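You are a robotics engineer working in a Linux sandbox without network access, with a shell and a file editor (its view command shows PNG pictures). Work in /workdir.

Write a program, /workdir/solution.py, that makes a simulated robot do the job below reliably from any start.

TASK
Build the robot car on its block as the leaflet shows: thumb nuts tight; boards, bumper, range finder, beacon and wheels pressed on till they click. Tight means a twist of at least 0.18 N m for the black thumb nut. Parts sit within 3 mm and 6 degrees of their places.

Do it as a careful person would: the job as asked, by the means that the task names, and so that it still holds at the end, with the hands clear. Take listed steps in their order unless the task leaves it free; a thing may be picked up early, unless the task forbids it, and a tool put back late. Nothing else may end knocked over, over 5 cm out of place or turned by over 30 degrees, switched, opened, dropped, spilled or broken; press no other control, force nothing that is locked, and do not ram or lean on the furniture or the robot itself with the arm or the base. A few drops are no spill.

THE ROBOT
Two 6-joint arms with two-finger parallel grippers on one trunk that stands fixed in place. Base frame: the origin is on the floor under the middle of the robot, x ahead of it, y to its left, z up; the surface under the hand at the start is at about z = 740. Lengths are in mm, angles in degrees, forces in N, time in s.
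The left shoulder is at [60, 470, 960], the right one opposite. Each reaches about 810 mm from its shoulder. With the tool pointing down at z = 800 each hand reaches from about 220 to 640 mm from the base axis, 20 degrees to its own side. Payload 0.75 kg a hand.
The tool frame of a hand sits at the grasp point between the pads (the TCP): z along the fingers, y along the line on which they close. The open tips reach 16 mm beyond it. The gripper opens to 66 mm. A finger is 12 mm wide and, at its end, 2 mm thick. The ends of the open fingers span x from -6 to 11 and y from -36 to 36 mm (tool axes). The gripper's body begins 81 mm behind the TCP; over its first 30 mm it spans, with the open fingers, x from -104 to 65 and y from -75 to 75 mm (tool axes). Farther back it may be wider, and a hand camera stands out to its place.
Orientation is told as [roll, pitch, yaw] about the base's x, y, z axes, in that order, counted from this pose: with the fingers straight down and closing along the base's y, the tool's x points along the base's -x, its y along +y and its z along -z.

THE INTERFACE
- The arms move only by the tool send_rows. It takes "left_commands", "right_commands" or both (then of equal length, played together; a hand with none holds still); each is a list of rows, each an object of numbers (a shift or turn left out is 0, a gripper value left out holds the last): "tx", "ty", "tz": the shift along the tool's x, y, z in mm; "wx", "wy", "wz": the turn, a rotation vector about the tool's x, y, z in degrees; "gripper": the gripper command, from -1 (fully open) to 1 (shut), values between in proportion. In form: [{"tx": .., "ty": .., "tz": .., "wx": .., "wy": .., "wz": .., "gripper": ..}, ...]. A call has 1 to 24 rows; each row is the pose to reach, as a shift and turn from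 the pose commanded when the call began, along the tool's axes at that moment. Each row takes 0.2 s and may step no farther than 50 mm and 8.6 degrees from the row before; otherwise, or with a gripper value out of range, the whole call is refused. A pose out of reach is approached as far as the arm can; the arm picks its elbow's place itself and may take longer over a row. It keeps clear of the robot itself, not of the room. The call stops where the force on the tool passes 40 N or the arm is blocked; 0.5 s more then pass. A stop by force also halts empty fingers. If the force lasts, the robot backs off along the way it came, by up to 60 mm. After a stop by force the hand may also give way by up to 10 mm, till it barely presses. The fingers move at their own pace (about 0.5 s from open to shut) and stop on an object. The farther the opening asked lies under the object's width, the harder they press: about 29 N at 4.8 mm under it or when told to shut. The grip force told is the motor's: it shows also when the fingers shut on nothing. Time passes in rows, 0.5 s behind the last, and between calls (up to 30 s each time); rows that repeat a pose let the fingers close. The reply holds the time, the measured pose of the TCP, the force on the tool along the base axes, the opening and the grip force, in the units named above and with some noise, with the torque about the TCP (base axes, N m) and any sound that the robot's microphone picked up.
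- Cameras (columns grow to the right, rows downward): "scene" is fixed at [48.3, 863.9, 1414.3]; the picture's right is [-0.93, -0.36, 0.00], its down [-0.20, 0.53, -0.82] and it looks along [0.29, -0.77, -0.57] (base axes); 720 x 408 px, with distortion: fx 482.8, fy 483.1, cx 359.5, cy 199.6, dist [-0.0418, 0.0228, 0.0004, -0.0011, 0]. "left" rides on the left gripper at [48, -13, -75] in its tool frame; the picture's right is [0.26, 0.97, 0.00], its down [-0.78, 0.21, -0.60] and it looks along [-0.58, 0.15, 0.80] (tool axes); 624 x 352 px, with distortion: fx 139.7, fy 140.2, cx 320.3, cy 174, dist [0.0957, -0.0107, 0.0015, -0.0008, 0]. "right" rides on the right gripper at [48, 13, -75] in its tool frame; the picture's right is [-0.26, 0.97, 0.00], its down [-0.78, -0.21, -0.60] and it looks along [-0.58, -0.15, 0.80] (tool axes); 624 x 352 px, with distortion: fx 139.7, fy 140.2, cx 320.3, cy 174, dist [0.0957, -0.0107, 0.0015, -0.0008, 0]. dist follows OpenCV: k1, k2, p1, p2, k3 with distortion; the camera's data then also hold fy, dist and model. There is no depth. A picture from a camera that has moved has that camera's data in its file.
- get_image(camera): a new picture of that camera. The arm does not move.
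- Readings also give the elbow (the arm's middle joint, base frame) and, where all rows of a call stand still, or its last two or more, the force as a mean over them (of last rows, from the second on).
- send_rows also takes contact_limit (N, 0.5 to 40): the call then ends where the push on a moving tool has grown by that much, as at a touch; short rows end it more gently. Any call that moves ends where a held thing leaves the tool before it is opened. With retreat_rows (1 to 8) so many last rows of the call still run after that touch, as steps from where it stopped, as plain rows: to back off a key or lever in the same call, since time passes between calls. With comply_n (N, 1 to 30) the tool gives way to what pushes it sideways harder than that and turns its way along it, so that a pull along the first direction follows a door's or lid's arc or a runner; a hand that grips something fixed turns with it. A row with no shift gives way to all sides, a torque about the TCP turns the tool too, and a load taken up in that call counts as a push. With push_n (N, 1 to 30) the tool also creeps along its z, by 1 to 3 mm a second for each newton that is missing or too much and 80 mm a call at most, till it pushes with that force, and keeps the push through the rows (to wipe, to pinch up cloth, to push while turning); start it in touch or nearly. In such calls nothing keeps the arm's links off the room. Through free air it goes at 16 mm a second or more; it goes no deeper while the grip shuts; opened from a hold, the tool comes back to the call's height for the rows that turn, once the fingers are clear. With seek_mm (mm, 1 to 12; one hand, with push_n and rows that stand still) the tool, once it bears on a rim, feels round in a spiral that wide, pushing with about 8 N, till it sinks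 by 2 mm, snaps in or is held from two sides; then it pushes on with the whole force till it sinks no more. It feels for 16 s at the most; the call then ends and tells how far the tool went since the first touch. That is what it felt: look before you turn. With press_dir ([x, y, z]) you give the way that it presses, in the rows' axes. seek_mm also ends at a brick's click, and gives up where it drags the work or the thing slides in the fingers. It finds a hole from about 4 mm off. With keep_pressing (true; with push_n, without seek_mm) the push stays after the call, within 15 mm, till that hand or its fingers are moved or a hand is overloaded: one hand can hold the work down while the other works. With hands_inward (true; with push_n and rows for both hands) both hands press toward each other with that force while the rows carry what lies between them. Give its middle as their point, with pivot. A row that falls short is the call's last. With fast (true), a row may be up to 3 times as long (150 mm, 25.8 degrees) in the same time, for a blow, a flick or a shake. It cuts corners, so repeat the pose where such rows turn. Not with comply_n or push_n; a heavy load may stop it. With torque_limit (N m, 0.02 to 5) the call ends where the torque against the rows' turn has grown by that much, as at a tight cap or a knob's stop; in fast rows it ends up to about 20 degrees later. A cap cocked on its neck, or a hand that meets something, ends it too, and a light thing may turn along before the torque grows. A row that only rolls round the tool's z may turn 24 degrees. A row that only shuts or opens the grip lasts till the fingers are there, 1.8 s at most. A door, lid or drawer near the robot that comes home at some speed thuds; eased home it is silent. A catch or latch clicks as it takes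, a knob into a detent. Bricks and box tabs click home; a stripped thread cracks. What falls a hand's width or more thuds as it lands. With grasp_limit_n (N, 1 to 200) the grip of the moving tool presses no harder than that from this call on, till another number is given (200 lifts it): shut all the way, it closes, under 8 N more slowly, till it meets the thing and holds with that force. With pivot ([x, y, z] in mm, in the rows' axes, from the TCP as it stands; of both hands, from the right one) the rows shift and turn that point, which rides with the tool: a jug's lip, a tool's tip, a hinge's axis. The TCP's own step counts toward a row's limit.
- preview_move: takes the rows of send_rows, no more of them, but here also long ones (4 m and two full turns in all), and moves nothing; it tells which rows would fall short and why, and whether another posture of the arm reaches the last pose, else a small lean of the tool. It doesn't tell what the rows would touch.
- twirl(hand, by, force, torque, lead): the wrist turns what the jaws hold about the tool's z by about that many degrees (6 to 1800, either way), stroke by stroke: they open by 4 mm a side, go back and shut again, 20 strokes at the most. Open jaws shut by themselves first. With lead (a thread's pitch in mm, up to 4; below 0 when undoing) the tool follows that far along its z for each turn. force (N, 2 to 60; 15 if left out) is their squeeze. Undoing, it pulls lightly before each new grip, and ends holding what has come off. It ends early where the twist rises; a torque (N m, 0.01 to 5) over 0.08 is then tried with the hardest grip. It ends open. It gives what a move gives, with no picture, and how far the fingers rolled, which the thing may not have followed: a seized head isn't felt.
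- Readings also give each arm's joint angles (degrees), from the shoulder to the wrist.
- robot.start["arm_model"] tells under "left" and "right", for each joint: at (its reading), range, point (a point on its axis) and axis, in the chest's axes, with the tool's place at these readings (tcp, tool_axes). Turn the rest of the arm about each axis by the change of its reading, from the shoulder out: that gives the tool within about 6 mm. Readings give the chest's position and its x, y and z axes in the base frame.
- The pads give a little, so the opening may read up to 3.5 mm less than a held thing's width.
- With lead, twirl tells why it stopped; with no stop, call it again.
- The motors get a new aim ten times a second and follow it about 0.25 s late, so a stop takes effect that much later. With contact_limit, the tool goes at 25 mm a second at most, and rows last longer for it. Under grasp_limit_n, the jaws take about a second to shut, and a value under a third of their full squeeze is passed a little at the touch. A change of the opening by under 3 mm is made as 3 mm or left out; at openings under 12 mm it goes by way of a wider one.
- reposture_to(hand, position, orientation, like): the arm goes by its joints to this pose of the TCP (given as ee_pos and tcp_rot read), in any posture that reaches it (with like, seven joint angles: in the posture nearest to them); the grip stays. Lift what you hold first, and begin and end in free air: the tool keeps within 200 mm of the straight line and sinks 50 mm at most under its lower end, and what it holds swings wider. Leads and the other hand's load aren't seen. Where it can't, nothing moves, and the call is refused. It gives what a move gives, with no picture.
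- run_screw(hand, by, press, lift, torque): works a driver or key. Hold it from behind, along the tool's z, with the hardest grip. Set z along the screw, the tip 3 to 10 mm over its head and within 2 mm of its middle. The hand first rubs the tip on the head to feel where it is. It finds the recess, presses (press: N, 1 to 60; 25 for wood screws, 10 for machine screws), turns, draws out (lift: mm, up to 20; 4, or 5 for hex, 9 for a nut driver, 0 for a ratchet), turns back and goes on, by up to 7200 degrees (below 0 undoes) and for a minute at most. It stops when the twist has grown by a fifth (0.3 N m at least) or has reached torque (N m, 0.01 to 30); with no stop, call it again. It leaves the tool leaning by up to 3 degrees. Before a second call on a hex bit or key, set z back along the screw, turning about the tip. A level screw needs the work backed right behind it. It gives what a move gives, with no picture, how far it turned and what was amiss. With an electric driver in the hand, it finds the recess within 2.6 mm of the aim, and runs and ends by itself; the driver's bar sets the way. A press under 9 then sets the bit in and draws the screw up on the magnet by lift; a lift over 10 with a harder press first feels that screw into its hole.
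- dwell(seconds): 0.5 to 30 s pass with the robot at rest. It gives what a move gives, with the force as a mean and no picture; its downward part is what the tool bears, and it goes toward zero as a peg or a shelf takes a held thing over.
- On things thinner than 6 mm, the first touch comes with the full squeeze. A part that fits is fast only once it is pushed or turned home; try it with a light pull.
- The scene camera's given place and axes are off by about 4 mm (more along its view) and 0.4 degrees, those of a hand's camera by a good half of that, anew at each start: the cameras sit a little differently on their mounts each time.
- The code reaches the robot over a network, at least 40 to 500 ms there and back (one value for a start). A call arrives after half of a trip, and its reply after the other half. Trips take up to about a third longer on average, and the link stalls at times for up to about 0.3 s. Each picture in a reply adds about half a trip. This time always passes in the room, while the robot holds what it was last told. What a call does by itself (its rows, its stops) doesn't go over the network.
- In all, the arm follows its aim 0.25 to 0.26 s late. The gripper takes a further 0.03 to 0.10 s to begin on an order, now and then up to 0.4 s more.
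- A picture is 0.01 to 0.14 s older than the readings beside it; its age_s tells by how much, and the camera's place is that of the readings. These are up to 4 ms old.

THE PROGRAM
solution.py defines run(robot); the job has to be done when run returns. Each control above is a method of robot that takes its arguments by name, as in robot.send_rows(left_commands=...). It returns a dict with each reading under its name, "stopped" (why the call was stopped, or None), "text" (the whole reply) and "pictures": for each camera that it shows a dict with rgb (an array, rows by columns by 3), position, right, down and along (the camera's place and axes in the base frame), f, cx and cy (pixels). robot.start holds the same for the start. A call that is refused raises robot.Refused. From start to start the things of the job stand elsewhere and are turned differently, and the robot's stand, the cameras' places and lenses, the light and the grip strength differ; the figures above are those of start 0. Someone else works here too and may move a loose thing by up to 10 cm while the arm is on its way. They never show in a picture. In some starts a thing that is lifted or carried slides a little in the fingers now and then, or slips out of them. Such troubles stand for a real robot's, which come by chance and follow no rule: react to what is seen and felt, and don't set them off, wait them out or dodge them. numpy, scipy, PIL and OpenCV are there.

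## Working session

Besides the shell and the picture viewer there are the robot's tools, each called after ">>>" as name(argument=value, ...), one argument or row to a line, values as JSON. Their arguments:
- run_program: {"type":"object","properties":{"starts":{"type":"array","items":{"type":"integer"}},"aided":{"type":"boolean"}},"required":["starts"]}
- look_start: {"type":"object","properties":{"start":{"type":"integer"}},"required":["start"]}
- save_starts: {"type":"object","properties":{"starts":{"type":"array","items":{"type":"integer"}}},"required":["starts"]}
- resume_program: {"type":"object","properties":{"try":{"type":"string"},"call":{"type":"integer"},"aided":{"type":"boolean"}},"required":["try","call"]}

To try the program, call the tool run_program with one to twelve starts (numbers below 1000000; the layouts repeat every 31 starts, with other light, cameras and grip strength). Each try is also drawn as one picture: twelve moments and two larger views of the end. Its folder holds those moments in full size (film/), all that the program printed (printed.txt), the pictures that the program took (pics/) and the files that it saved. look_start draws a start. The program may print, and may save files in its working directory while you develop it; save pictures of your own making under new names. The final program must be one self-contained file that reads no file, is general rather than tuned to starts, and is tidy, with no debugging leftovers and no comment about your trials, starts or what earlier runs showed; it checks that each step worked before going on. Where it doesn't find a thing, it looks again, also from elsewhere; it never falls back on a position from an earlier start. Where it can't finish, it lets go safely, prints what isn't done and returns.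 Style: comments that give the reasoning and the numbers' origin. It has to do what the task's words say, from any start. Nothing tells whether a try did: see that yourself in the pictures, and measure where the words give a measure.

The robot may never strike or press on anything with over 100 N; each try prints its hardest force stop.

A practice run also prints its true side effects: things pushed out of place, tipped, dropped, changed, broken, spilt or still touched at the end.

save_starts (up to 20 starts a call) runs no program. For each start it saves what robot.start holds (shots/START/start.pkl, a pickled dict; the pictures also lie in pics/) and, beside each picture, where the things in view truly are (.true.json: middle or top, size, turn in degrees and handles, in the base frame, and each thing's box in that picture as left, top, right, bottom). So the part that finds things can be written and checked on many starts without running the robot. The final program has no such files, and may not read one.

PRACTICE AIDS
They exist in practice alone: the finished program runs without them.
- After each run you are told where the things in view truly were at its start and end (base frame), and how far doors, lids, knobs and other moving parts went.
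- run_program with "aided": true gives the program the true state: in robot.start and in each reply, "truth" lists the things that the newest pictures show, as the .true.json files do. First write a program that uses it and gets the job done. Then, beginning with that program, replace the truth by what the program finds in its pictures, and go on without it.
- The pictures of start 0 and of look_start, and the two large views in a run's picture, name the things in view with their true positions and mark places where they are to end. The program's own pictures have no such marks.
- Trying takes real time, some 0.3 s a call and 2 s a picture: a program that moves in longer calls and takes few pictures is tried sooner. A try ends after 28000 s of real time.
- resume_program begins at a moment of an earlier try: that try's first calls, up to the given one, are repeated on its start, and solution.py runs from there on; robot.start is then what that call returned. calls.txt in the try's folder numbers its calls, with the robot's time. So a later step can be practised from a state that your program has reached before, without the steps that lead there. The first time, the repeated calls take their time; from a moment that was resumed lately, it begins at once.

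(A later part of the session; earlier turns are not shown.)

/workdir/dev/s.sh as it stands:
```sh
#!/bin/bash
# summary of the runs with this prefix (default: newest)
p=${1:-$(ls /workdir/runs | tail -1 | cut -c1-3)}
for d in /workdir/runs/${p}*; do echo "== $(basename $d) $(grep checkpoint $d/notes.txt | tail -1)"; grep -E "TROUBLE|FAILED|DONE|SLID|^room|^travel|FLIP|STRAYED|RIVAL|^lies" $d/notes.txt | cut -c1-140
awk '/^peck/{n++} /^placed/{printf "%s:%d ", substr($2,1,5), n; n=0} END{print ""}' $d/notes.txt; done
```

```bash
cd /workdir && bash dev/s.sh 069; grep -n "checkpoint" runs/069_start65/notes.txt | tail -12; awk '/checkpoint.*rear nut/{f=1} f' runs/069_start65/notes.txt | cut -c1-170 | head -120
```

```text
== 069_start62 == checkpoint 851 right wheel
TROUBLE the driver board isn't where it was
lies driver board True 1.04 [484. 472. 756.] [-0. -0.  1.] 0.92
TROUBLE the controller board isn't where it was
lies controller board True 1.38 [373. -52. 750.] [-0.  0.  1.] -0.61
DONE
left:1 right:1 cell:1 motor:1 long:3 short:1 deck:1 front:1 front:0 rear:4 rear:0 batte:3 
== 069_start63 == checkpoint 932 right wheel
SLID driver board 0.30 [0.53 0.48] [-0.01 -0.02  3.96  0.09 -0.85  0.04] 41.10
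SLID driver board 0.28 [0.4  0.39] [-3.18 -0.22  0.35 -0.21 -1.43 -0.11] 42.20
travel right 0.00 20.00 -0.70 [317.  46. 781.] [459. -41. 824.]
TROUBLE the short spacer isn't where it was
lies short spacer True 1.26 [299.  90. 747.] [ 0. -0.  1.] -0.03
FLIP -69.04
TROUBLE the left wheel doesn't show where it should be in the jaws
lies left wheel True 1.21 [581.  71. 753.] [-0. -1. -0.] 0.29
travel left 0.18 15.32 -0.70 [571.  89. 786.] [310.  63. 815.]
travel left 0.18 14.08 -0.70 [297.  49. 834.] [560.  49. 834.]
DONE
left:5 right:1 cell:1 motor:1 long:4 short:1 deck:1 front:1 front:0 rear:1 rear:0 batte:3 
== 069_start64 == checkpoint 847 right wheel
travel left 0.00 20.00 -0.70 [530. 495. 780.] [470.  54. 822.]
TROUBLE the left wheel fell out of the jaws
lies left wheel True 1.21 [542. 195. 753.] [-0. -1.  0.] 0.41
DONE
left:1 right:1 cell:2 motor:1 long:3 short:1 deck:1 front:1 front:0 rear:1 rear:0 batte:3 
== 069_start65 == checkpoint 957 right wheel
SLID right motor 0.13 [0.47 0.38] [ 1.58 -0.2   4.95 -0.03 -0.83 -0.16] 17.20
FLIP -35.58
travel right 0.21 14.89 -0.70 [569. -48. 901.] [ 351. -129.  795.]
TROUBLE the left wheel doesn't show where it should be in the jaws
lies left wheel True 0.99 [616.  46. 774.] [ 0.21 -0.    0.98] 1.31
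TROUBLE the left wheel doesn't show where it should be in the jaws
lies left wheel True 1.02 [628.  45. 773.] [-0.  0.  1.] 1.02
DONE
left:1 right:1 cell:1 motor:2 long:5 short:2 deck:1 front:2 front:0 rear:1 rear:0 batte:3 
== 069_start66 == checkpoint 952 right wheel
TROUBLE the left motor isn't where it was
lies left motor True 0.95 [211. -52. 751.] [ 0. -0.  1.] 0.19
lies left motor True 1.15 [303.   6. 751.] [ 0. -0.  1.] 0.19
travel right 0.00 20.00 -0.70 [259.   9. 781.] [466. -48. 823.]
FLIP -39.44
DONE
left:1 right:1 cell:1 motor:3 long:3 short:1 deck:1 front:1 front:0 rear:1 rear:0 batte:3 
== 069_start67 == checkpoint 1049 right wheel
TROUBLE the controller board doesn't click
SLID controller board 0.15 [0.25 0.19] [-1.67  0.22 -1.54 -0.16 -8.26  1.23] 59.30
lies controller board True 1.33 [ 317. -241.  750.] [-0.  0.  1.] -0.76
SLID controller board 0.40 [0.48 0.48] [-0.22 -0.09 -1.29 -1.93 -4.95  0.39] 58.80
TROUBLE the left arm was stopped (out of reach)
lies controller board True 1.31 [312.  -0. 750.] [-0.  0.  1.] -0.60
FLIP -15.40
DONE
left:1 right:1 cell:1 motor:1 long:3 short:1 deck:1 front:1 front:0 rear:3 rear:0 batte:23 
158:== checkpoint 261 long spacer
174:== checkpoint 289 short spacer
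194:== checkpoint 319 deck
241:== checkpoint 437 front nut
331:== checkpoint 623 rear nut
345:== checkpoint 647 controller board
364:== checkpoint 671 breadboard
388:== checkpoint 716 battery
403:== checkpoint 738 beacon
437:== checkpoint 799 range finder
501:== checkpoint 931 left wheel
516:== checkpoint 957 right wheel
== checkpoint 623 rear nut
leg controller board right 8.11 True lean [42, 42] [  0. -10.   6.] slant 0 
there? controller board 0.59 else 0.59 0.01 0.01
  #626 see 0.57/384 block 0.48 tool [-0.7 -0.2 -0.2 -0.0 -0.2 -0.1] part [-0.2 -1.0 -0.2 0.0 -0.0 -0.0]
  #628 see 0.56/469 block 0.50 tool [-0.2 -0.0 0.0 -0.0 -0.0 -0.0] part [-0.1 -0.0 -0.0 0.1 -0.1 -0.1]
gripping controller board [ 0.17 -0.13 -0.51]
width 59.00 60.60
  #636 see 0.53/505 block 0.53 tool [-0.4 -0.1 -0.0 0.0 -0.0 -0.0] part [-0.2 0.7 0.1 0.6 -0.1 -0.3]
  #638 see 0.53/484 deck 0.65 tool [0.0 0.5 -0.4 -0.1 0.0 -0.0] part [-0.1 0.1 0.0 0.2 0.0 -0.0]
  #640 see 0.50/491 deck 0.64 tool [0.0 0.2 -0.2 -0.0 0.0 0.0] part [-0.0 0.0 -0.0 0.0 -0.0 -0.0]
peck [0 0 0] [0.32 0.41 1.51]
press 9 1 None [5.6, 6.5, 14.9]
  #647 see 0.58/392 deck 0.64 tool [0.4 0.1 0.0 -0.1 0.0 0.1] part [0.0 0.7 0.3 0.1 0.0 0.3]
car 0.54
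== checkpoint 647 controller board
leg breadboard right 7.60 True lean [42, 42] [  0. -12.   7.] slant 0 
there? breadboard 0.69 else 0.69 0.03 0.02
  #649 see 0.70/257 block 0.61 tool [-0.4 -0.4 0.1 0.0 -0.1 0.0] part [-0.4 -0.5 0.0 -0.0 0.0 -0.0]
FLIP -35.58
leg breadboard right 10.01 True lean [19, 19] [  0. -12.   7.] slant 6 
there? breadboard 0.73 else 0.72 0.02 0.00
  #652 see 0.73/279 block 0.42 tool [-0.2 0.1 -0.2 0.1 -0.1 -0.0] part [0.1 -0.3 0.0 0.0 0.0 0.0]
votes 70.65
  #654 see 0.67/358 right 0.26 tool [-0.1 0.2 -0.1 -0.0 0.0 0.0] part [0.1 -0.0 -0.1 0.0 0.0 -0.2]
gripping breadboard [ 0.19  0.17 -0.51]
width 43.00 44.24
  #659 see 0.59/396 right 0.27 tool [0.1 0.0 -0.2 0.0 0.0 0.1] part [0.2 0.8 -0.0 0.6 -1.9 -0.7]
  #662 see 0.65/395 contr 0.42 tool [0.4 0.4 -0.4 -0.2 0.1 0.1] part [-0.1 -0.0 -0.0 -0.1 -0.1 0.1]
  #664 see 0.64/398 contr 0.39 tool [0.0 -0.1 0.1 0.0 -0.0 0.0] part [-0.1 -0.0 -0.1 -0.2 0.0 0.0]
peck [0 0 0] [1.32 1.29 1.34]
press 9 1 None [-7.2, -3.6, 14.2]
  #671 see 0.67/273 deck 0.60 tool [-0.4 0.0 -0.4 -0.0 -0.0 0.0] part [-0.0 0.1 0.0 0.0 0.0 0.2]
car 0.53
== checkpoint 671 breadboard
leg battery left 10.38 False lean [0, 0] [ 0.  0. 32.] slant 0 
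there? battery 0.53 else 0.55 0.05 0.28
  #674 see 0.52/101 block 0.00 tool [-0.0 0.0 -0.0 0.0 -0.0 0.0] part [-0.0 -0.0 -0.0 0.0 -0.0 -0.1]
  #676 see 0.55/121 block 0.00 tool [0.0 -0.0 -0.1 0.0 -0.0 0.0] part [0.0 -0.3 -0.0 0.0 -0.0 0.2]
gripping battery [-2.23  0.14 -1.3 ]
width 16.00 17.00
  #686 see 0.47/137 block 0.00 tool [0.0 0.0 0.0 0.0 0.0 0.0] part [0.4 1.0 -0.2 0.3 0.1 -0.0]
  #688 see 0.52/139 bumpe 0.80 tool [0.2 -0.1 0.1 -0.0 0.0 0.0] part [0.0 0.1 -0.1 -0.4 0.0 0.0]
  #693 see 0.54/103 block 0.00 tool [0.0 0.0 -0.0 -0.0 0.0 0.0] part [-0.6 -0.4 -0.0 0.0 -0.0 -0.0]
leg battery right 6.85 True lean [48, 48] [ 0.  0. 32.] slant 0 
there? battery 0.44 else 0.00 71.11 32.71
  #696 see 0.43/106 bumpe 0.62 tool [0.1 -0.2 0.3 0.1 -0.0 -0.0] part [0.1 0.3 -0.0 -0.0 0.0 -0.6]
  #698 see 0.35/131 chass 0.22 tool [0.1 0.2 -0.2 -0.0 -0.0 -0.0] part [0.6 0.2 -0.0 0.0 -0.0 -0.3]
gripping battery [-0.55 -1.02 -0.  ]
width 25.00 26.00
  #704 see 0.34/148 chass 0.30 tool [-0.1 -0.1 0.1 0.0 0.0 0.0] part [0.2 0.3 0.2 -0.2 0.9 -0.1]
  #708 see 0.42/136 contr 0.53 tool [0.2 0.3 0.3 -0.0 0.0 -0.0] part [-0.2 -0.0 -0.3 -0.0 -0.6 -0.0]
  #710 see 0.48/135 contr 0.52 tool [-0.0 -0.0 -0.0 -0.0 -0.0 0.0] part [-0.2 -0.0 -0.3 0.0 -0.2 -0.0]
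peck [0 0 0] [-0.05  0.58 11.09]
lowered 0.54
  #716 see 0.66/81 bread 0.56 tool [0.3 0.3 -0.1 -0.1 0.0 0.0] part [0.2 0.6 0.0 -0.0 0.0 1.2]
car 0.49
placed battery 0.65 else 0.72 [ 0.87  1.61 -1.9 ] 1.56
== checkpoint 716 battery
leg beacon right 5.67 True lean [36, 54] [ 0.  0. 20.] slant 0 
travel right 0.21 14.89 -0.70 [569. -48. 901.] [ 351. -129.  795.]
there? beacon 0.56 else 0.58 0.15 0.13
  #718 see 0.58/73 deck 0.53 tool [0.1 0.5 -0.9 0.0 -0.1 0.1] part [0.0 0.5 0.2 0.8 -0.0 -0.0]
  #720 see 0.55/86 bumpe 0.43 tool [-0.4 0.4 -0.1 -0.1 0.0 -0.1] part [0.0 0.2 0.6 -0.2 -0.0 0.0]
gripping beacon [0.89 0.08 0.06]
width 16.00 16.20
  #727 see 0.54/98 deck 0.30 tool [0.6 0.5 -0.3 0.0 -0.0 -0.0] part [-0.4 -0.0 -1.0 0.1 -0.5 -0.0]
  #729 see 0.45/65 deck 0.55 tool [-0.5 -0.0 -0.5 -0.0 0.1 0.1] part [0.0 0.0 -0.0 0.0 -0.0 -0.0]
  #731 see 0.46/63 deck 0.54 tool [-0.1 -0.0 -0.1 -0.0 0.0 0.0] part [0.0 0.0 0.0 0.0 0.0 -0.0]
peck [0 0 0] [0.32 1.37 2.16]
press 9 1 None [1.7, 3.5, 16.2]
  #738 see 0.52/46 chass 0.16 tool [-0.4 -0.0 0.0 -0.0 -0.0 -0.0] part [0.3 -0.0 0.2 0.0 0.0 -0.0]
car 0.39
== checkpoint 738 beacon
leg range finder right 12.88 False lean [0, 0] [ 2.   0.  18.2] slant 0 
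there? range finder 0.62 else 0.63 0.02 0.12
  #740 see 0.60/92 deck 0.65 tool [0.1 0.0 -0.2 -0.0 0.0 -0.0] part [0.1 0.0 -0.1 0.1 0.0 -0.0]
  #742 see 0.61/107 block 0.43 tool [0.2 0.2 0.1 0.0 0.0 -0.0] part [0.1 0.1 -0.5 -0.5 0.0 -0.0]
gripping range finder [ 0.42 -0.06  0.59]
width 43.80 44.80
  #747 see 0.54/106 block 0.41 tool [0.2 -0.1 -0.2 0.0 -0.0 0.0] part [-0.1 0.1 -0.8 -0.0 -0.6 -0.0]
  #749 see 0.66/108 block 0.67 tool [-0.3 0.4 0.1 -0.1 0.1 -0.1] part [0.1 -0.0 -0.2 -0.0 1.2 -0.1]
  #754 see 0.53/94 block 0.59 tool [-0.2 -0.0 -0.1 0.0 0.0 -0.0] part [0.0 0.8 0.3 0.1 0.0 -0.0]
leg range finder left 9.42 False lean [42, 48] [ 2.   0.  18.2] slant 0 
there? range finder 0.42 else 0.43 0.02 0.19
  #757 see 0.38/116 block 0.49 tool [-0.4 -0.2 0.1 -0.0 -0.0 -0.0] part [-0.0 0.2 0.4 0.1 0.0 0.0]
  #759 see 0.36/135 block 0.70 tool [-0.1 0.2 0.1 -0.0 -0.0 -0.0] part [-0.0 -0.1 -0.2 -0.0 0.0 0.0]
gripping range finder [ 0.82 -0.38  0.38]
width 43.80 44.80
  #764 see 0.54/134 block 0.41 tool [-0.2 0.1 0.4 -0.0 0.0 -0.0] part [0.5 -0.5 -1.3 -0.2 0.8 -0.1]
  #767 see 0.56/115 block 0.66 tool [0.6 0.2 0.2 0.0 -0.1 -0.0] part [0.0 0.1 -0.1 -0.1 -0.9 -0.0]
  #772 see 0.68/89 block 0.53 tool [0.1 -0.1 -0.2 -0.1 0.0 -0.0] part [-1.4 0.4 0.1 -0.0 -0.0 -0.8]
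leg range finder right 3.64 True lean [6, 6] [ 2.   0.  18.2] slant 0 
there? range finder 0.62 else 0.09 7.46 17.54
  #775 see 0.58/129 block 0.63 tool [-0.1 0.1 0.1 -0.0 -0.0 -0.0] part [0.1 0.0 0.0 0.0 -0.0 0.2]
  #777 see 0.64/170 block 0.62 tool [0.0 0.1 -0.0 -0.0 -0.0 0.0] part [-0.1 0.0 -0.0 -0.0 -0.0 -0.3]
gripping range finder [ 0.58 -0.02  0.19]
width 43.80 44.80
  #784 see 0.56/190 block 0.59 tool [-0.2 0.2 -0.1 0.0 0.0 -0.1] part [-0.0 0.1 -0.1 0.0 -0.9 -0.2]
  #786 see 0.54/205 contr 0.56 tool [-0.6 0.5 -0.2 -0.0 -0.0 0.0] part [-0.2 -0.0 -0.0 -0.0 0.0 0.0]
  #788 see 0.56/206 contr 0.50 tool [0.0 0.3 -0.1 -0.0 0.0 0.0] part [-0.0 0.0 0.0 -0.0 0.1 0.0]
peck [0 0 0] [0.68 1.76 4.43]
peck [0 0 0] [0.06 1.31 1.78]
press 9 0 None [5.8, 5.4, 14.2]
press 13 1 None [-1.7, -4.8, 17.3]
  #799 see 0.54/131 contr 0.58 tool [-0.1 -0.6 -0.2 0.1 -0.0 0.0] part [-0.2 -0.1 0.0 0.0 -0.0 0.0]
car 0.59
== checkpoint 799 range finder
spokes [0.27 0.51]
leg left wheel left 7.42 True lean [30, 42] [ 0.   0.  29.5] slant 0 
there? left wheel 0.81 else 0.81 0.04 0.01
  #809 see 0.80/86 deck 0.68 tool [-0.5 0.2 -0.5 0.0 -0.0 -0.1] part [0.7 0.4 -0.2 0.1 -0.0 0.5]
  #811 see 0.74/100 block 0.37 tool [0.2 0.1 0.0 -0.0 0.0 0.0] part [-0.3 -0.0 0.0 -0.0 -0.0 -0.1]
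gripping left wheel [ 0.57 -0.22 -0.59]
width 25.50 25.40
  #817 see 0.74/106 block 0.35 tool [0.1 0.0 0.1 -0.0 0.0 0.0] part [-0.6 0.4 -0.4 0.0 0.6 -0.2]
  #819 see 0.67/102 contr 0.13 tool [0.3 0.0 -0.5 -0.2 0.2 0.0] part [-0.1 0.0 -0.0 -0.0 0.1 0.0]
  #821 see 0.67/104 contr 0.11 tool [0.1 -0.1 0.0 -0.1 0.0 -0.0] part [0.0 0.0 -0.0 -0.0 -0.0 0.0]
peck [0 0 0] [5.16 0.49 5.81]
press 9 0 None [6.4, 11.3, 2.1]
press 13 0 None [8.2, 8.3, 2.4]
```

```bash
cd /workdir && cat src/j_build.py
```

```text
# ----------------------------------------------------------------------------------------------
# Building.
# ----------------------------------------------------------------------------------------------

# A part goes in from about 1 mm off, and the arm scatters by half of that.
# The third number turns it, by so many mm at its ends.
PECKS = [(0, 0, 0), (0, 0, 0), *[(*p, 0) for p in circle((0, 0), 1.1, 6)[[0, 3, 1, 4, 2, 5]]], (0, 0, 1), (0, 0, -1),
         *[(*p, k % 3 - 1) for k, p in enumerate(circle((0, 0), 2.1, 11)[np.arange(11) * 4 % 11])]]
TIGHT = 0.18            # N m, from the task
MOST_TILT = 4.0         # degrees at which a part still goes into guides that leave it 2 mm
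MOST_STEPS, MOST_TROUBLES = 32, 8             # for one part


def tilted(T, angle):
    return [pose(T[:3, 3], turn((x, y, 0)) @ T[:3, :3]) for x, y in circle((0, 0), angle, 8)]


class Builder(Handler):
    """Takes the parts in order, fits each in its own way and checks it."""

    def __init__(self, robot):
        super().__init__(robot)
        self.done, self.leg, self.leadings_left = [], None, 10

    def seat(self, part):
        """What goes on the deck goes where the deck really is."""
        on_deck = self.deck.fitted and part.seat[2, 3] == DECK_TOP and not part.thread
        return (self.deck.world() @ inverse(self.deck.seat) if on_deck else self.chassis.T) @ part.seat

    def next_leg(self, part):
        """If a loose part leaves no room for a grip, that part is taken out of the way first."""
        seats, obstacles = part.twins(self.seat(part)), self.obstacles(part)
        loose = [p for p in self.parts if p in obstacles and not p.fitted]
        for goals in (seats, [T for seat in seats for T in tilted(seat, MOST_TILT)]):
            if leg := plan(self.arms, part, goals, obstacles):
                return leg
            if wish := plan(self.arms, part, goals, [node for node in obstacles if node not in loose]):
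                for other in loose:
                    if np.isinf(crowding(part, wish.start, wish.grip, False, [other])):
                        if leg := plan(self.arms, other, [], self.obstacles(other)):
                            return leg
        raise Failed(f"no hand has the reach and the room for the {part.name}")

    def install(self, part):
        """After any trouble the hand is freed and the part looked for anew."""
        handled, troubles, failed = part, 0, None
        for _ in range(MOST_STEPS):
            self.leg = None
            try:
                if not (handled.found and part.found):
                    self.recover(part if handled.found else handled)
                    if failed and norm(failed.part.centre() - apply(failed.start, failed.part.middle)) < 8:
                        failed.part.distrust(failed.grip)      # it lies as before, so the same would happen again
                    failed = None
                    continue
                self.reseat()
                if part.axis[1] and not part.votes:
                    self.face_out(part)
                leg = self.leg = self.next_leg(part)
                handled = leg.part
                note("leg", handled.name, leg.arm.side, leg.cost, leg.last, "lean", [round(np.degrees(np.arccos(-(T @ leg.grip.T)[2, 2].clip(-1, 1)))) for T in (leg.start, leg.end)], apply(leg.grip.T, PINCH), "slant", leg.grip.slant, "ROUGH" * leg.grip.rough)
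                if self.approach(leg):
                    self.pick(leg.arm, leg.part, leg.grip)
                    if leg.last:
                        return self.insert(leg.arm, part, part.twin(self.seat(part), leg.end))
                    self.set_down(leg.arm, leg.end)
            except Failed as trouble:
                print(f"Trouble: {trouble}.")
                note("TROUBLE", trouble)
                if failed := self.leg:
                    self.withdraw(failed)
                handled.found, troubles = False, troubles + (1 if self.leg else 3)      # a search is thorough
                if troubles >= MOST_TROUBLES:
                    break
        raise Failed(f"the {part.name} couldn't be fitted")

    def recover(self, part):
        """Find a part again, and then whatever that search has shown to be gone."""
        others = [other for other in self.parts if other.found]
        try:
            self.look_for(part)
        finally:
            self.round_up(others)

    def look_at_car(self):
        self.follow_chassis(self.glances(self.round_about(self.chassis.centre() + Z * 30, 110, (-120, 0, 120))))

    def reseat(self):
        """Lead the car back between the block's lips and 3 mm on, by the stud or nut at the end that is
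        farther out. Where there is no room for that any more, it is built where it lies."""
        def back(nut):
            return ((self.block.T - self.chassis.T) @ (*nut.seat[:2, 3], 0, 1))[:3] * (1, 1, 0)

        while self.leadings_left and not np.allclose(self.chassis.T, self.block.T):
            nut = max((part for part in self.parts if part.thread), key=lambda part: norm(back(part)))
            self.leadings_left -= 1
            if way := stroke(self.arms, nut, self.seat(nut), self.obstacles(nut)):
                (arm, grip, yaws), height = way, nut.T[2, 3] if nut.fitted else DECK_TOP - 3
                handle = self.chassis.T @ flat(*nut.seat[:2, 3], height, np.median(yaws)) @ grip.T
                self.lead(arm, handle, shifted(handle, back(nut) * (1 + 3 / norm(back(nut)))), grip.width + NUT_PLAY)
                self.look_at_car()

    def straighten(self, clamp):
        """The clamp turns freely on its stud till the nut is tight, and the deck is going to cover it."""
        for _ in range(4):
            views = [e.view for e in self.glances(self.round_about(clamp.centre(), 90, (-120, 0, 120)))]
            for view in views[:1]:
                snap(view, self.with_last(clamp), [clamp], clamp, np.outer(evenly(20, 2), np.eye(6)[5]), 28)
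            clamp.expect(np.multiply(IN_SEAT, (1, 1, 1, 1, 1, 3)))
            fit(views, self.with_last(clamp), [clamp], [clamp])
            seats, angle = clamp.twins(self.seat(clamp)), clamp.off(self.seat(clamp))[1]
            note("clamp", angle)
            if angle < 2.5 or not (leg := cheapest(self.arms, clamp, clamp.grips, [], seats, self.obstacles(clamp))):
                break
            yaw = turn_of(inverse(leg.start) @ clamp.twin(leg.end, leg.start))[2]
            goal = leg.start @ flat(0, 0, 0, yaw + 2 * np.sign(yaw))      # it stays up to 4 degrees behind the pads
            self.lead(leg.arm, leg.start @ leg.grip.T, goal @ leg.grip.T, leg.grip.opening)
        if angle > 6:
            self.done.remove(clamp)

    def lead(self, arm, handle, goal, opening):
        """Move something without lifting it; a look has to tell what came of it. Its friction holds the
        soft arm back, so that aims on by what is missing."""
        with contextlib.suppress(Failed):
            self.use(arm)
            self.travel(arm, backed(handle, STANDOFF), opening)
            self.sight_car(arm, arm.view())
            arm.settle(handle, (1.2, 1.2, 1.5), PINCH, 3)
            arm.grip(0)
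            aim = goal
            for _ in range(3):
                arm.follow(arm.line(aim), 0.15, free=False)
                note("leading", arm.width, goal[:3, 3] - handle[:3, 3], arm.miss(goal, PINCH))
                aim = shifted(aim, arm.miss(goal, PINCH).clip(-6, 6) * (0.7, 0.7, 0))
            self.let_go(arm, opening)

    def withdraw(self, leg):
        """Free the hand: a part that it still holds goes back to where it was taken from, unless it is caught."""
        arm, part = leg.arm, leg.arm.held
        if part and arm.width > 5:
            try:
                self.draw_out(arm, part.out * (part.entry + HOVER), 0.25)
                return self.set_down(arm, leg.start)
            except Failed as trouble:
                print(f"Trouble: {trouble}.")
                note("TROUBLE in withdrawing", trouble)
        self.let_go(arm, max(arm.width + RELEASE, leg.grip.opening))

    def pecks(self, arm, seat, mouth=(0, 0, 0)):
        """Lower the held part again and again, each time a little beside, and yield where its mouth
        has got to. Sliding it about on the rim instead would drag the chassis along."""
        part = arm.held
        axes, entry = np.c_[X, np.cross(part.out, X), part.out], part.entry

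        def above(height, x=0.0, y=0.0, twist=0.0):
            yaw = np.degrees(twist / part.reach) * bool(part.period)
            return self.holding(arm, shifted(seat @ flat(0, 0, 0, yaw), axes @ (x, y, height)))

        def off():
            return (apply(part.world(), mouth) - apply(seat, mouth)) @ axes

        self.travel(arm, above(entry + HOVER))
        self.watch(arm, 0.4)
        for count, beside in enumerate(PECKS):
            if not self.has_room(arm, shifted(seat, part.out * 3)):
                raise Failed(f"the {part.name} has slid too far in the jaws")
            self.go(arm, above(entry + 5, *beside), 0.25)
            if count % 3 == 0:
                self.watch(arm, 0.4)
            self.go(arm, above(max(entry - 9, -2), *beside), 0.1, free=False)
            note("peck", np.array(beside), off())
            yield off()
            self.go(arm, above(entry + 10, *off()[:2], beside[2]), free=False)
        raise Failed(f"the {part.name} doesn't go in")

    def insert(self, arm, part, seat):
        """Only at the very end of the arm's reach does a part go in tilted."""
        goal = max([seat] + tilted(seat, MOST_TILT / 2) + tilted(seat, MOST_TILT),
                   key=lambda T: min(arm.slack(self.holding(arm, shifted(T, -Z * 2))), 1.2))
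        note("TILTED", turn_of(goal @ inverse(seat)), arm.slack(self.holding(arm, shifted(goal, -Z * 2)))) if goal is not seat else None
        (self.hinge if part is self.deck else self.click_in if part.push else self.lower_in)(arm, goal)
        wide = np.vstack([apply(backed(arm.tool.T, by), hand_points(part.grip.opening)[0]) for by in (0, 20, STANDOFF)])
        spare = np.inf if clearance(self.obstacles(part), wide) > 3 else RELEASE
        self.let_go(arm, min(part.grip.opening, part.grip.width + spare), self.chassis)
        self.verify(arm, part, shifted(seat, Z * part.thread))

    def lower_in(self, arm, seat):
        """Heights are known to 2.5 mm or so; a part is in once it is 4 mm under the rim. If it sticks on a
        stud, pulling it up would lift the car, while it slides the rest of the way once it is let go."""
        part = arm.held

        def height():
            return part.world()[2, 3] - seat[2, 3]

        for off in self.pecks(arm, seat):
            if off[2] < max(part.entry - 4, part.thread + 3.5):
                home = shifted(seat, (*off[:2], part.thread - 3))
                self.go(arm, self.holding(arm, home), 0.2, free=False)
                note("lowered", height())
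                if height() < part.thread + 4:
                    return
                self.watch(arm)               # it may have slid up in the jaws instead
                note("seen at", height())
                if height() < part.entry - 4:
                    return self.go(arm, self.holding(arm, home), 0.2, free=False)

    def click_in(self, arm, seat):
        """The guides are too low to tell their rim from the catch for sure, but the click tells.
        The part is pressed where it lands lower than it has so far, and now and then in any case."""
        part, clicks, rim, presses = arm.held, arm.clicks, arm.held.entry + 0.3, 0
        try:
            for count, off in enumerate(self.pecks(arm, seat)):
                if arm.clicks == clicks and (off[2] < rim - 1.3 or count % 4 == 3):
                    self.press(arm, part.centre(), -part.out, part.push)
                    rim, presses = min(rim, off[2] + 0.6), presses + 1
                    if presses == 4:              # a new grip is more promising than a fifth push
                        raise Failed(f"the {part.name} doesn't click")
                    if arm.clicks == clicks:      # the push may have turned it in the jaws
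                        self.watch(arm)
                if arm.clicks > clicks:
                    return
        except Failed:
            if arm.clicks == clicks:              # what has clicked must never be pulled at
                raise

    def press(self, arm, point, way, most):
        """Push ever harder till something clicks, then ease off."""
        start, goal, clicks = arm.q.copy(), arm.q.copy(), arm.clicks
        for force in range(9, most + 1, 4):
            last, goal = goal, start + arm.bearing(start, point, way * force)
            stopped = arm.follow([last, goal], 0.3, free=False)
            note("press", force, arm.clicks - clicks, stopped and stopped[:60], arm.reply[arm.side + "_contact_force"])
            if stopped:                       # the robot has eased off by itself
                return
            if arm.clicks > clicks:
                break
        arm.relax()

    def hinge(self, arm, seat):
        """Thread the deck on the front stud with its rear end up, then swing that down on the other."""
        deck, front = arm.held, seat @ flat(-75, 0, 0)

        def swung(rear_up, beside=0.0):
            return front @ step((0, 0, 0, 0, -np.degrees(rear_up / 150), np.degrees(beside / 150))) @ flat(75, 0, 0)

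        def over(x):
            """Where the hole at x is; the deck may tip in the jaws, so this takes a look."""
            self.watch(arm)
            note("hole", x, apply(inverse(seat) @ deck.world(), (x, 0, 0)))
            return apply(inverse(seat) @ deck.world(), (x, 0, 0))

        off = next(off for off in self.pecks(arm, swung(10), (-75, 0, 0))
                   if off[2] < deck.entry - 4 and over(-75)[2] < deck.entry - 3)
        off, drift = np.r_[off[:2] / 3, deck.entry - 7], 0.0      # most of that is the hole's play, not an error
        for beside in (0, 0, 0, 1.2, -1.2, 2.4, -2.4):
            self.go(arm, self.holding(arm, shifted(swung(12, beside - drift), off)), 0.2, free=False)
            self.go(arm, self.holding(arm, shifted(swung(1, beside - drift), off)), 0.1, free=False)
            if (hole := over(75))[2] < deck.entry - 2.5:
                return self.go(arm, self.holding(arm, shifted(seat, (*off[:2], -2.5))), 0.2, free=False)
            drift += 0.7 * (hole[1] - off[1] - beside)      # a hole that misses glides off to that side
        raise Failed("the deck doesn't go on the rear stud")

    def verify(self, arm, part, seat):
        """A part is in its seat if it has clicked, or unless it clearly shows to be somewhere else.
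        One picture can mislead along its view, so a doubt is settled from round about."""
        def misfit(views, nodes):
            part.T = home
            part.expect(IN_SEAT, pose(part.centre()))
            seated = fit(views, nodes, [part], [part])[part][0]
            part.T = released
            elsewhere = self.jostle(part, views, nodes)
            shift = apply(part.T, part.middle) - apply(seat, part.middle)
            yaw = np.radians(turn_of(inverse(seat) @ part.T)[2]) * bool(part.period)
            note("placed", part.name, seated, "else", elsewhere, shift, np.degrees(yaw))
            off = max(shift[2], norm(shift) / 2, abs(yaw) * part.reach)
            return off * clearly_better(elsewhere, max(seated, 0.75 * AGREES))

        seat = inverse(self.chassis.T) @ part.twin(seat, part.world())
        view, released, part.T = arm.view(), part.T, seat
        part.expect(IN_SEAT, pose(part.centre()))
        car_agrees, home = self.sight_both(arm, part, view)[1], part.T
        note("car", car_agrees)
        if moved := car_agrees < 1.3 * AGREES:
            self.look_at_car()
        if not part.push and (moved or misfit([view], self.scene(arm, part)) > 2.5):
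            if (off := misfit([e.view for e in self.close_looks(part, part.centre())], self.with_last(part))) > 2.5:
                raise Failed(f"the {part.name} sits {off:.0f} mm high or askew")
        part.T, part.fitted = home, True

    def tighten(self, nut):
        """Whether a nut has gone down only shows from the side."""
        for _ in range(4):
            self.reseat()
            if not (way := stroke(self.arms, nut, self.seat(nut), self.obstacles(nut))):
                raise Failed(f"no hand has room to turn the {nut.name}")
            arm, grip, yaws = way
            try:
                self.screw(nut, arm, grip, yaws)
                for T in itertools.islice(self.viewpoints(arm, nut.centre(), 60, (0, 40, -40), 40), 1):
                    self.travel(arm, T)
                return self.verify(arm, nut, self.seat(nut))
            except Failed as trouble:
                print(f"Trouble: {trouble}.")
                note("TROUBLE", trouble)
                self.let_go(arm, grip.width + 14)
                self.look_at_car()
        raise Failed(f"the {nut.name} isn't tight")

    def screw(self, nut, arm, grip, yaws):
        """Run a nut down stroke by stroke, counting its turns, then turn on till the jaws slip, which they
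        do at 0.4 N m or so."""
        seat, opening, longest = self.seat(nut), grip.width + NUT_PLAY, yaws[0] - yaws[-1]

        def height():
            return nut.T[2, 3] - DECK_TOP

        def sink(by):
            nut.T = shifted(nut.seat, Z * np.clip(height() - by, 0, nut.thread))

        def tools(span):
            """Aimed 1 mm low, so that the hand never lifts the car by the nut."""
            return np.array([seat @ flat(0, 0, height() - 1, yaw) @ grip.T for yaw in yaws if yaw <= yaws[-1] + span])

        def swing(span, width, pieces=1, enough=np.inf, **options):
            """Go back with open jaws, then clockwise. Returns the torque read after each piece."""
            path, twists = arm.joints(tools(span)), []
            back = arm.joints(tools(longest))[::-1]
            back = back[np.abs(back - arm.q).sum(1).argmin():len(path)]
            self.check(arm, arm.follow(np.vstack([arm.q, back[1:], path[0]]), width=opening))
            for piece in np.array_split(path[1:], pieces):
                stopped = arm.follow(np.vstack([arm.q, piece]), width=width, free=False, **options)
                twists.append(np.nan if stopped else arm.reply[arm.side + "_wrist_torque"][2])
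                if twists[-1] >= enough:
                    break
            note(span, stopped and stopped[:70], height(), arm.width, np.array(twists), arm.miss(tools(span)[-1], PINCH))
            if arm.width < grip.width - 4:
                raise Failed(f"the jaws missed the {nut.name}")
            return np.array(twists)

        def look():
            agreement = self.sight_car(arm, arm.view())
            note("car", agreement)
            if agreement < AGREES:
                raise Failed("the car isn't where it was")

        sink(0)
        note("stroke", arm.side, np.degrees(np.arccos(-grip.T[2, 2])), yaws[0], yaws[-1], height())
        self.use(arm)
        self.travel(arm, backed(tools(0)[0], STANDOFF), opening)
        look()
        arm.settle(tools(0)[0], (1.2, 1.2, 1.5), PINCH, 3)
        count = 0
        while height() > 0.4:
            # In a long stroke the jaws would walk off a tight nut, so the last turns stop at a rising twist.
            span, count = min(longest, max(height() * 360 - 100, 36)), count + 1
            if np.isnan(swing(span, 0, **({"torque_limit": 0.15} if height() < 2.5 else {}))[0]):
                break
            sink(span / 360)
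            if count % (1 + 280 // longest) == 0:
                look()
        # The torque that is read holds the joints' friction; strokes with open jaws tell how much at most.
        # The knurl makes the jaws' hold rise and fall every 30 degrees, so it is read thrice a stroke. Jaws
        # that slip for longer than that would walk off the nut and drag the car along.
        friction, twists = np.nanmax([0, *swing(36, opening, 3), *swing(36, opening, 3)]), np.zeros(2)
        while len(twists) < 1400 // min(longest, 36) and sum(twists >= TIGHT) < 10 and sum(twists >= 1.5 * TIGHT) < 3:
            twists = np.append(twists, np.nan_to_num(swing(36, 0, 3, friction + TIGHT) - friction).max())
            sink(min(longest, 36) / 360)
        note("twists", twists[twists > 0.1])
        self.let_go(arm, opening)
        if sorted(twists)[-2] < TIGHT:
            raise Failed(f"the {nut.name} didn't get tight")
        print(f"The {nut.name} took a twist of {sorted(twists)[-2]:.2f} N m.")

    def review(self):
        """Look at both ends of the finished car from both sides. Returns the outer parts that never show."""
        outside = [part for part in self.parts if part.seat[2, 3] > 30 or "wheel" in part.name or part.name == "bumper"]
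        best = dict.fromkeys(outside, 0.0)
        for arm, end in itertools.product(self.arms, (-90, 40)):
            self.use(arm)
            for T in itertools.islice(self.viewpoints(arm, self.deck.centre() + X * end, 150, (0, 30, -30), 35), 1):
                self.travel(arm, T, FULLY_OPEN)
                seen = arm.sight(arm.view(), self.known() + arm.fingers, [], self.car())
                best = {part: max(best[part], seen[part][0]) for part in outside}
        note("review", {part.name: round(agreement, 2) for part, agreement in best.items()})
        return [part for part in outside if best[part] < AGREES / 2]

    def build(self):
        self.find_all(self.survey())
        self.round_up(self.parts)
        checkpoint(self, "found")  # dev
        self.assemble()  # dev

    def assemble(self):  # dev
        for part in self.parts:
            if part.fitted: continue  # dev
            if part is self.deck:
                self.reseat()
                self.straighten(self.part("motor clamp"))
            self.install(part)
            if part.thread:
                self.tighten(part)
            self.done.append(part)
            checkpoint(self, part.name)  # dev
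        self.reseat()
        for part in self.review():
            self.done.remove(part)

    def rest(self):
        """Put down what a hand still holds, and take both hands away from the car, first aside and then up."""
        for arm in self.arms:
            with contextlib.suppress(Failed):
                if arm.held:
                    self.withdraw(self.leg)
                self.travel(arm, station(arm.side, *PARKED), FULLY_OPEN)
        for arm in self.arms:
            with contextlib.suppress(Failed):
                self.travel(arm, station(arm.side, *AT_EASE))


def run(robot):
    builder = Builder(robot)
    try:
        builder.build()
    except Exception as trouble:              # whatever it is, the hands have to let go safely
        print(f"Stopped: {trouble}.")
    builder.rest()
    missing = [part.name for part in builder.parts if part not in builder.done]
    print("Not done: " + ", ".join(missing) + "." if missing else "The car is built.")
```

```bash
cd /workdir && awk '/checkpoint.*range finder/{f=1} f' runs/069_start65/notes.txt | cut -c1-190 | head -90; grep -n -i "stop" runs/069_start65/calls.txt | head; cat dev/lib.py | head -80
```

```text
== checkpoint 799 range finder
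spokes [0.27 0.51]
leg left wheel left 7.42 True lean [30, 42] [ 0.   0.  29.5] slant 0 
there? left wheel 0.81 else 0.81 0.04 0.01
  #809 see 0.80/86 deck 0.68 tool [-0.5 0.2 -0.5 0.0 -0.0 -0.1] part [0.7 0.4 -0.2 0.1 -0.0 0.5]
  #811 see 0.74/100 block 0.37 tool [0.2 0.1 0.0 -0.0 0.0 0.0] part [-0.3 -0.0 0.0 -0.0 -0.0 -0.1]
gripping left wheel [ 0.57 -0.22 -0.59]
width 25.50 25.40
  #817 see 0.74/106 block 0.35 tool [0.1 0.0 0.1 -0.0 0.0 0.0] part [-0.6 0.4 -0.4 0.0 0.6 -0.2]
  #819 see 0.67/102 contr 0.13 tool [0.3 0.0 -0.5 -0.2 0.2 0.0] part [-0.1 0.0 -0.0 -0.0 0.1 0.0]
  #821 see 0.67/104 contr 0.11 tool [0.1 -0.1 0.0 -0.1 0.0 -0.0] part [0.0 0.0 -0.0 -0.0 -0.0 0.0]
peck [0 0 0] [5.16 0.49 5.81]
press 9 0 None [6.4, 11.3, 2.1]
press 13 0 None [8.2, 8.3, 2.4]
press 17 0 stopped in row 4 (left hand): the arm was blocked; the comma [11.2, -14.1, -1.7]
  #827 see 0.02/47 contr 0.18 tool [-0.0 0.8 -0.5 0.1 -0.0 -0.0] part [-0.0 -0.0 -0.0 -0.0 -0.0 0.0]
TROUBLE the left wheel doesn't show where it should be in the jaws
chassis? [0.5  0.5  0.49] [-0.1   0.03 -0.09  0.04  0.14  0.07] 
examine left wheel 0.47 0.42 0.04 [616.  46. 774.] [ 0.1 -0.   1. ]
examine left wheel 0.48 0.42 0.01 [616.  46. 774.] [-0.6  0.   0.8]
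examine left wheel 0.48 0.42 0.04 [616.  46. 774.] [0.1 0.  1. ]
examine left wheel 0.49 0.40 0.10 [616.  46. 774.] [-0.  0.  1.]
examine left wheel 0.49 0.41 0.08 [616.  46. 774.] [-0.6 -0.   0.8]
examine left wheel 0.49 0.40 0.10 [616.  46. 774.] [ 0.2 -0.   1. ]
lies left wheel True 0.99 [616.  46. 774.] [ 0.21 -0.    0.98] 1.31
spokes [-0.5  -0.22]
leg left wheel left 8.02 True lean [30, 42] [ 0.   0.  29.5] slant 0 
there? left wheel 0.79 else 0.79 0.03 0.05
  #857 see 0.70/90 contr 0.27 tool [-0.3 0.4 0.9 -0.0 -0.1 -0.0] part [0.7 0.3 -0.2 -0.1 -0.0 -0.3]
  #859 see 0.64/100 contr 0.31 tool [-0.1 -0.3 0.6 -0.0 -0.1 0.0] part [-0.4 -0.4 -0.1 -0.1 -0.0 -0.4]
gripping left wheel [ 0.37 -0.29  0.56]
width 25.50 25.40
  #865 see 0.61/100 contr 0.32 tool [0.3 -0.2 0.6 -0.0 -0.1 0.1] part [-0.6 0.2 -0.8 0.1 0.5 -0.2]
  #867 see 0.62/99 contr 0.13 tool [-0.1 0.4 -0.2 -0.1 0.1 -0.1] part [-0.1 -0.0 -0.1 -0.0 0.1 -0.0]
  #869 see 0.62/98 contr 0.14 tool [-0.0 0.3 0.2 -0.0 -0.0 -0.0] part [-0.0 0.0 -0.1 0.0 -0.0 -0.0]
peck [0 0 0] [4.01 1.71 5.51]
press 9 0 stopped in row 11 (left hand): the held thing left the tool; [-6.6, 9.1, -1.6]
  #873 see 0.04/49 contr 0.19 tool [0.2 0.8 -0.3 0.0 -0.0 -0.1] part [0.0 -0.0 -0.0 -0.0 -0.1 0.0]
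TROUBLE the left wheel doesn't show where it should be in the jaws
chassis? [0.36 0.36 0.37] [-0.08 -0.   -0.04 -0.02  0.19  0.08] 
examine left wheel 0.48 0.44 -0.04 [628.  45. 774.] [ 0.1 -0.  -1. ]
examine left wheel 0.45 0.44 -0.05 [628.  45. 774.] [-0.7 -0.  -0.7]
examine left wheel 0.47 0.44 0.05 [628.  45. 774.] [-0.1  0.   1. ]
examine left wheel 0.49 0.44 0.00 [628.  45. 773.] [-0. -0. -1.]
examine left wheel 0.43 0.43 0.01 [628.  45. 773.] [-0.7  0.  -0.7]
examine left wheel 0.49 0.43 0.10 [628.  45. 773.] [-0.  0.  1.]
lies left wheel True 1.02 [628.  45. 773.] [-0.  0.  1.] 1.02
spokes [-0.5]
leg left wheel left 9.09 True lean [42, 42] [ 0.   0.  29.5] slant 0 
there? left wheel 0.72 else 0.71 0.22 0.58
  #899 see 0.69/83 contr 0.11 tool [0.3 0.6 -0.7 0.0 0.1 -0.0] part [-0.2 0.6 0.0 -0.1 -0.0 -0.2]
  #901 see 0.65/99 contr 0.03 tool [0.1 0.0 -0.2 0.0 0.0 0.0] part [-0.1 0.1 0.1 0.1 0.0 0.3]
gripping left wheel [-0.04 -0.65 -0.08]
width 25.50 25.40
  #906 see 0.68/103 deck 0.49 tool [0.1 0.2 0.1 0.0 -0.0 -0.1] part [-0.2 0.1 -0.2 -0.3 0.0 0.3]
  #908 see 0.66/101 contr 0.05 tool [0.4 0.3 -0.6 -0.0 0.1 0.0] part [-0.0 0.0 -0.0 -0.0 -0.0 0.0]
  #910 see 0.64/100 contr 0.07 tool [-0.4 -0.0 -0.0 -0.0 0.0 -0.0] part [-0.0 0.0 -0.0 -0.0 -0.0 0.0]
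peck [0 0 0] [ 5.66 -2.49  7.27]
peck [0 0 0] [ 4.15 -0.05  6.31]
peck [1.02 0.59 0.  ] [2.86 0.71 5.1 ]
press 9 1 None [10.6, 0.5, -2.6]
  #923 see 0.64/91 contr 0.09 tool [0.8 0.5 -0.6 0.0 0.1 0.0] part [0.1 -0.3 -0.1 -0.0 -0.0 -0.0]
car 0.18
chassis? [0.39 0.39 0.39] [-0.09  0.24 -0.24  0.27  0.15  0.06] 
== checkpoint 931 left wheel
spokes [0.53 0.29]
leg right wheel right 4.37 True lean [12, 24] [ 0.  0. 27.] slant 0 
there? right wheel 0.81 else 0.80 0.14 0.03
  #938 see 0.70/85 chass 0.10 tool [0.2 -0.4 -0.0 0.1 0.0 -0.1] part [-0.2 -0.5 -0.0 0.0 -0.0 0.1]
  #940 see 0.67/98 block 0.40 tool [0.2 -0.1 -0.4 0.0 -0.1 -0.1] part [-0.2 -0.2 -0.1 -0.0 -0.0 -0.0]
gripping right wheel [-0.52 -0.39  0.14]
width 25.80 25.40
  #946 see 0.67/103 chass 0.11 tool [0.2 -0.2 -0.2 0.0 -0.0 -0.0] part [0.3 -0.3 -0.0 -0.1 -0.4 -0.2]
  #948 see 0.69/98 contr 0.05 tool [0.0 0.6 -0.5 -0.0 -0.0 -0.1] part [-0.1 -0.0 0.0 0.0 0.1 -0.1]
  #950 see 0.70/97 contr 0.09 tool [0.0 -0.0 -0.2 0.0 -0.0 -0.0] part [-0.0 0.0 0.0 0.0 -0.0 -0.0]
peck [0 0 0] [ 2.3  -0.28  5.22]
press 9 1 stopped in row 12 (right hand): the arm was blocked; the com [8.7, 6.4, -4.9]
  #957 see 0.62/78 contr 0.09 tool [-0.4 -0.1 0.0 0.0 -0.0 -0.0] part [0.5 0.2 -0.3 0.0 0.0 0.1]
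car 0.27
== checkpoint 957 right wheel
review {'bumper': np.float64(0.4), 'deck': np.float64(0.62), 'front nut': np.float64(0.53), 'rear nut': np.float64(0.72), 'controller board': np.float64(0.25), 'breadboard': np.float64(0.72)
DONE
"offline: all of src in this namespace plus viewing helpers"
import glob,re,pickle,json,time,sys,os
P=lambda v:v
for f in sorted(glob.glob('/workdir/src/*.py')): exec(compile(open(f).read(),f,'exec'))
exec(open('/workdir/dev/harness.py').read())
from PIL import Image
def load(f): return Loader(open(f,'rb')).load()
def label(im,t):
    im=np.ascontiguousarray(im);cv2.putText(im,str(t),(3,14),0,0.45,(255,255,0),1);return im
def sheet(ims,cols,fn='/workdir/tmp/a.png'):
    h=max(i.shape[0] for i in ims);w=max(i.shape[1] for i in ims);rows=-(-len(ims)//cols);o=np.zeros((rows*h,cols*w,3),np.uint8)
    for k,i in enumerate(ims): o[k//cols*h:k//cols*h+i.shape[0],k%cols*w:k%cols*w+i.shape[1]]=i
    Image.fromarray(o).save(fn)
def pictures(run,side=None):
    o=[]
    for f in sorted(glob.glob(f'{run}/pics/*.png')):
        n,s=os.path.basename(f)[:-4].split('_')[:2]
        if s=='scene' or (side and s!=side) or not os.path.exists(f[:-3]+'json'): continue
        p=json.load(open(f[:-3]+'json'));p['rgb']=np.array(Image.open(f).convert('RGB'));p['side']=s;p['n']=int(n);o.append(p)
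    return o
def start_of(k):
    class R: start=pickle.load(open(f'/workdir/shots/{k}/start.pkl','rb'))
    return R
def see(a,p,w=66): a.stand(backward(a.side,camera_pose(p)@inverse(a.told_mount)),w)
def ovs(run,ns=None,cols=4,size=300):
    run=glob.glob(f'/workdir/runs/{run}*')[0];fs=sorted(glob.glob(run+'/ov*.jpg'));fs=[f for f in fs if ns is None or int(f[-8:-4]) in ns];ims=[]
    for f in fs:
        im=np.array(Image.open(f));k=size/max(im.shape[:2]);ims.append(label(cv2.resize(im,None,fx=k,fy=k,interpolation=cv2.INTER_AREA),f[-8:-4]))
    sheet(ims,cols)
def offline(run,n):
    class R: start=Refused=None
    os.chdir('/workdir/tmp');b=resumed(R(),run,n);os.chdir('/workdir');return b
def why(b,p,end=True,top=3):
    obs=b.obstacles(p);ghost=Node('ghost',np.eye(4),p.solids)
    for a in b.arms:
        rows=[]
        for T in p.twins(b.seat(p) if end else p.world())[::3 if p.period==0 else 1]:
            tools=T@np.array([g.T for g in p.grips]);c=strain(a,tools,p.entry+HOVER if end else LIFT);ghost.T=T
            for k in np.nonzero(np.isfinite(c))[0]:
                g=p.grips[k];pts,m=hand_points(min(g.opening,g.width+RELEASE) if end else g.opening)
                sw=np.vstack([apply(backed(tools[k],by),pts) for by in (0,20,STANDOFF)])
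                r=[(clearance([o],sw,np.tile(m,3),4.),o.name) for o in obs]+[(clearance([ghost],sw,0,4.),'own')]
                rows.append((min(r),np.degrees(np.arccos(-tools[k][2,2].clip(-1,1))),tools[k][2,0]>0,apply(g.T,PINCH),c[k]))
        rows.sort(key=lambda r:-r[0][0]);print(' ',p.name,'end' if end else 'start',a.side,len(rows),' '.join(f'[{r[0][0]:.1f} {r[0][1]} lean{r[1]:.0f} up{int(r[2])} {r[3].round()} c{r[4]:.1f}]' for r in rows[:top]))
def shot(run,n):
    "Builder and View as they were at debug picture n"
    S=pickle.load(open(glob.glob(f'/workdir/runs/{run}*/st{n}.pkl')[0],'rb'))
    class R: start=pickle.load(open('/workdir/shots/0/start.pkl','rb'))
    b=Builder(R());restore(b,S);a=[x for x in b.arms if x.side==S['side']][0]
    v=a.view(R.start['pictures'][a.side]);v.image=S['image'].astype(np.float32);return b,a,v,b.part(S['part'])
def zoom(v,nodes,c,h,size=330,edges=True):
    T=v.camera.world();z=c-T[:3,3];z/=norm(z);x=np.cross(T[:3,1],z);x/=norm(x);y=np.cross(z,x)
    a=(np.arange(size)-size/2+.5)/size*2*h;A,B=np.meshgrid(a,a);uv=v.pixels(c+A[...,None]*x+B[...,None]*y).astype(np.float32)
    im=(255*(cv2.remap(v.image,uv,None,cv2.INTER_CUBIC).clip(0,255)/255)**.7).astype(np.uint8)
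    l,t=np.maximum(uv.reshape(-1,2).min(0).astype(int)-2,0);r,b=np.minimum(uv.reshape(-1,2).max(0).astype(int)+3,(WIDTH,HEIGHT));col=draw(v,nodes,(l,t,r,b),4)[0]
    col=cv2.remap(col,(uv-np.float32([l,t])+.5)*4-.5,None,cv2.INTER_LINEAR).clip(0,255).astype(np.uint8)
    if edges: g=cv2.Canny(col,10,24)>0;im[g&(np.indices(g.shape).sum(0)%4<2)]=(255,0,255)
    return im
def dry(b):
    "make sends only record"
    b.sent=[]
    for a in b.arms:
        def snd(aims,width=None,a=a,**k):
            b.sent.append((a.side,a.aim.copy(),np.array(aims)));a.aim=np.array(aims[-1]);a.stand(a.aim.copy(),a.width if width is None else width)
        a.send=snd
    return b
def shots(pat,name,held=None,fitted=False):
    o=[]
    for f in sorted(glob.glob(f'/workdir/runs/{pat}*/st*.pkl')):
        S=pickle.load(open(f,'rb'))
        if name in S['part'] and held in (None,any(a[2] for a in S['arms'])): o.append((f.split('/')[-2],int(f.split('st')[-1][:-4])))
    return o
def drawn(v,nodes,c,h,size=330):
    w=copy.copy(v);w.image=soften(draw(v,nodes)[0],2,.6);return zoom(w,[],c,h,size,False)
def evid(b,S):
    restore(b,S);a=[x for x in b.arms if x.side==S['side']][0]
    v=a.view(START.start['pictures'][a.side]);v.image=S['image'].astype(np.float32);return Evidence(v,b.known(),a.fingers)
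START=start_of(0)
def drops(pat='05'):
    return sorted(glob.glob(f'/workdir/runs/{pat}*/drop*.pkl'),key=lambda f:(f.split('/')[-2],int(f.split('drop')[-1][:-4])))
```

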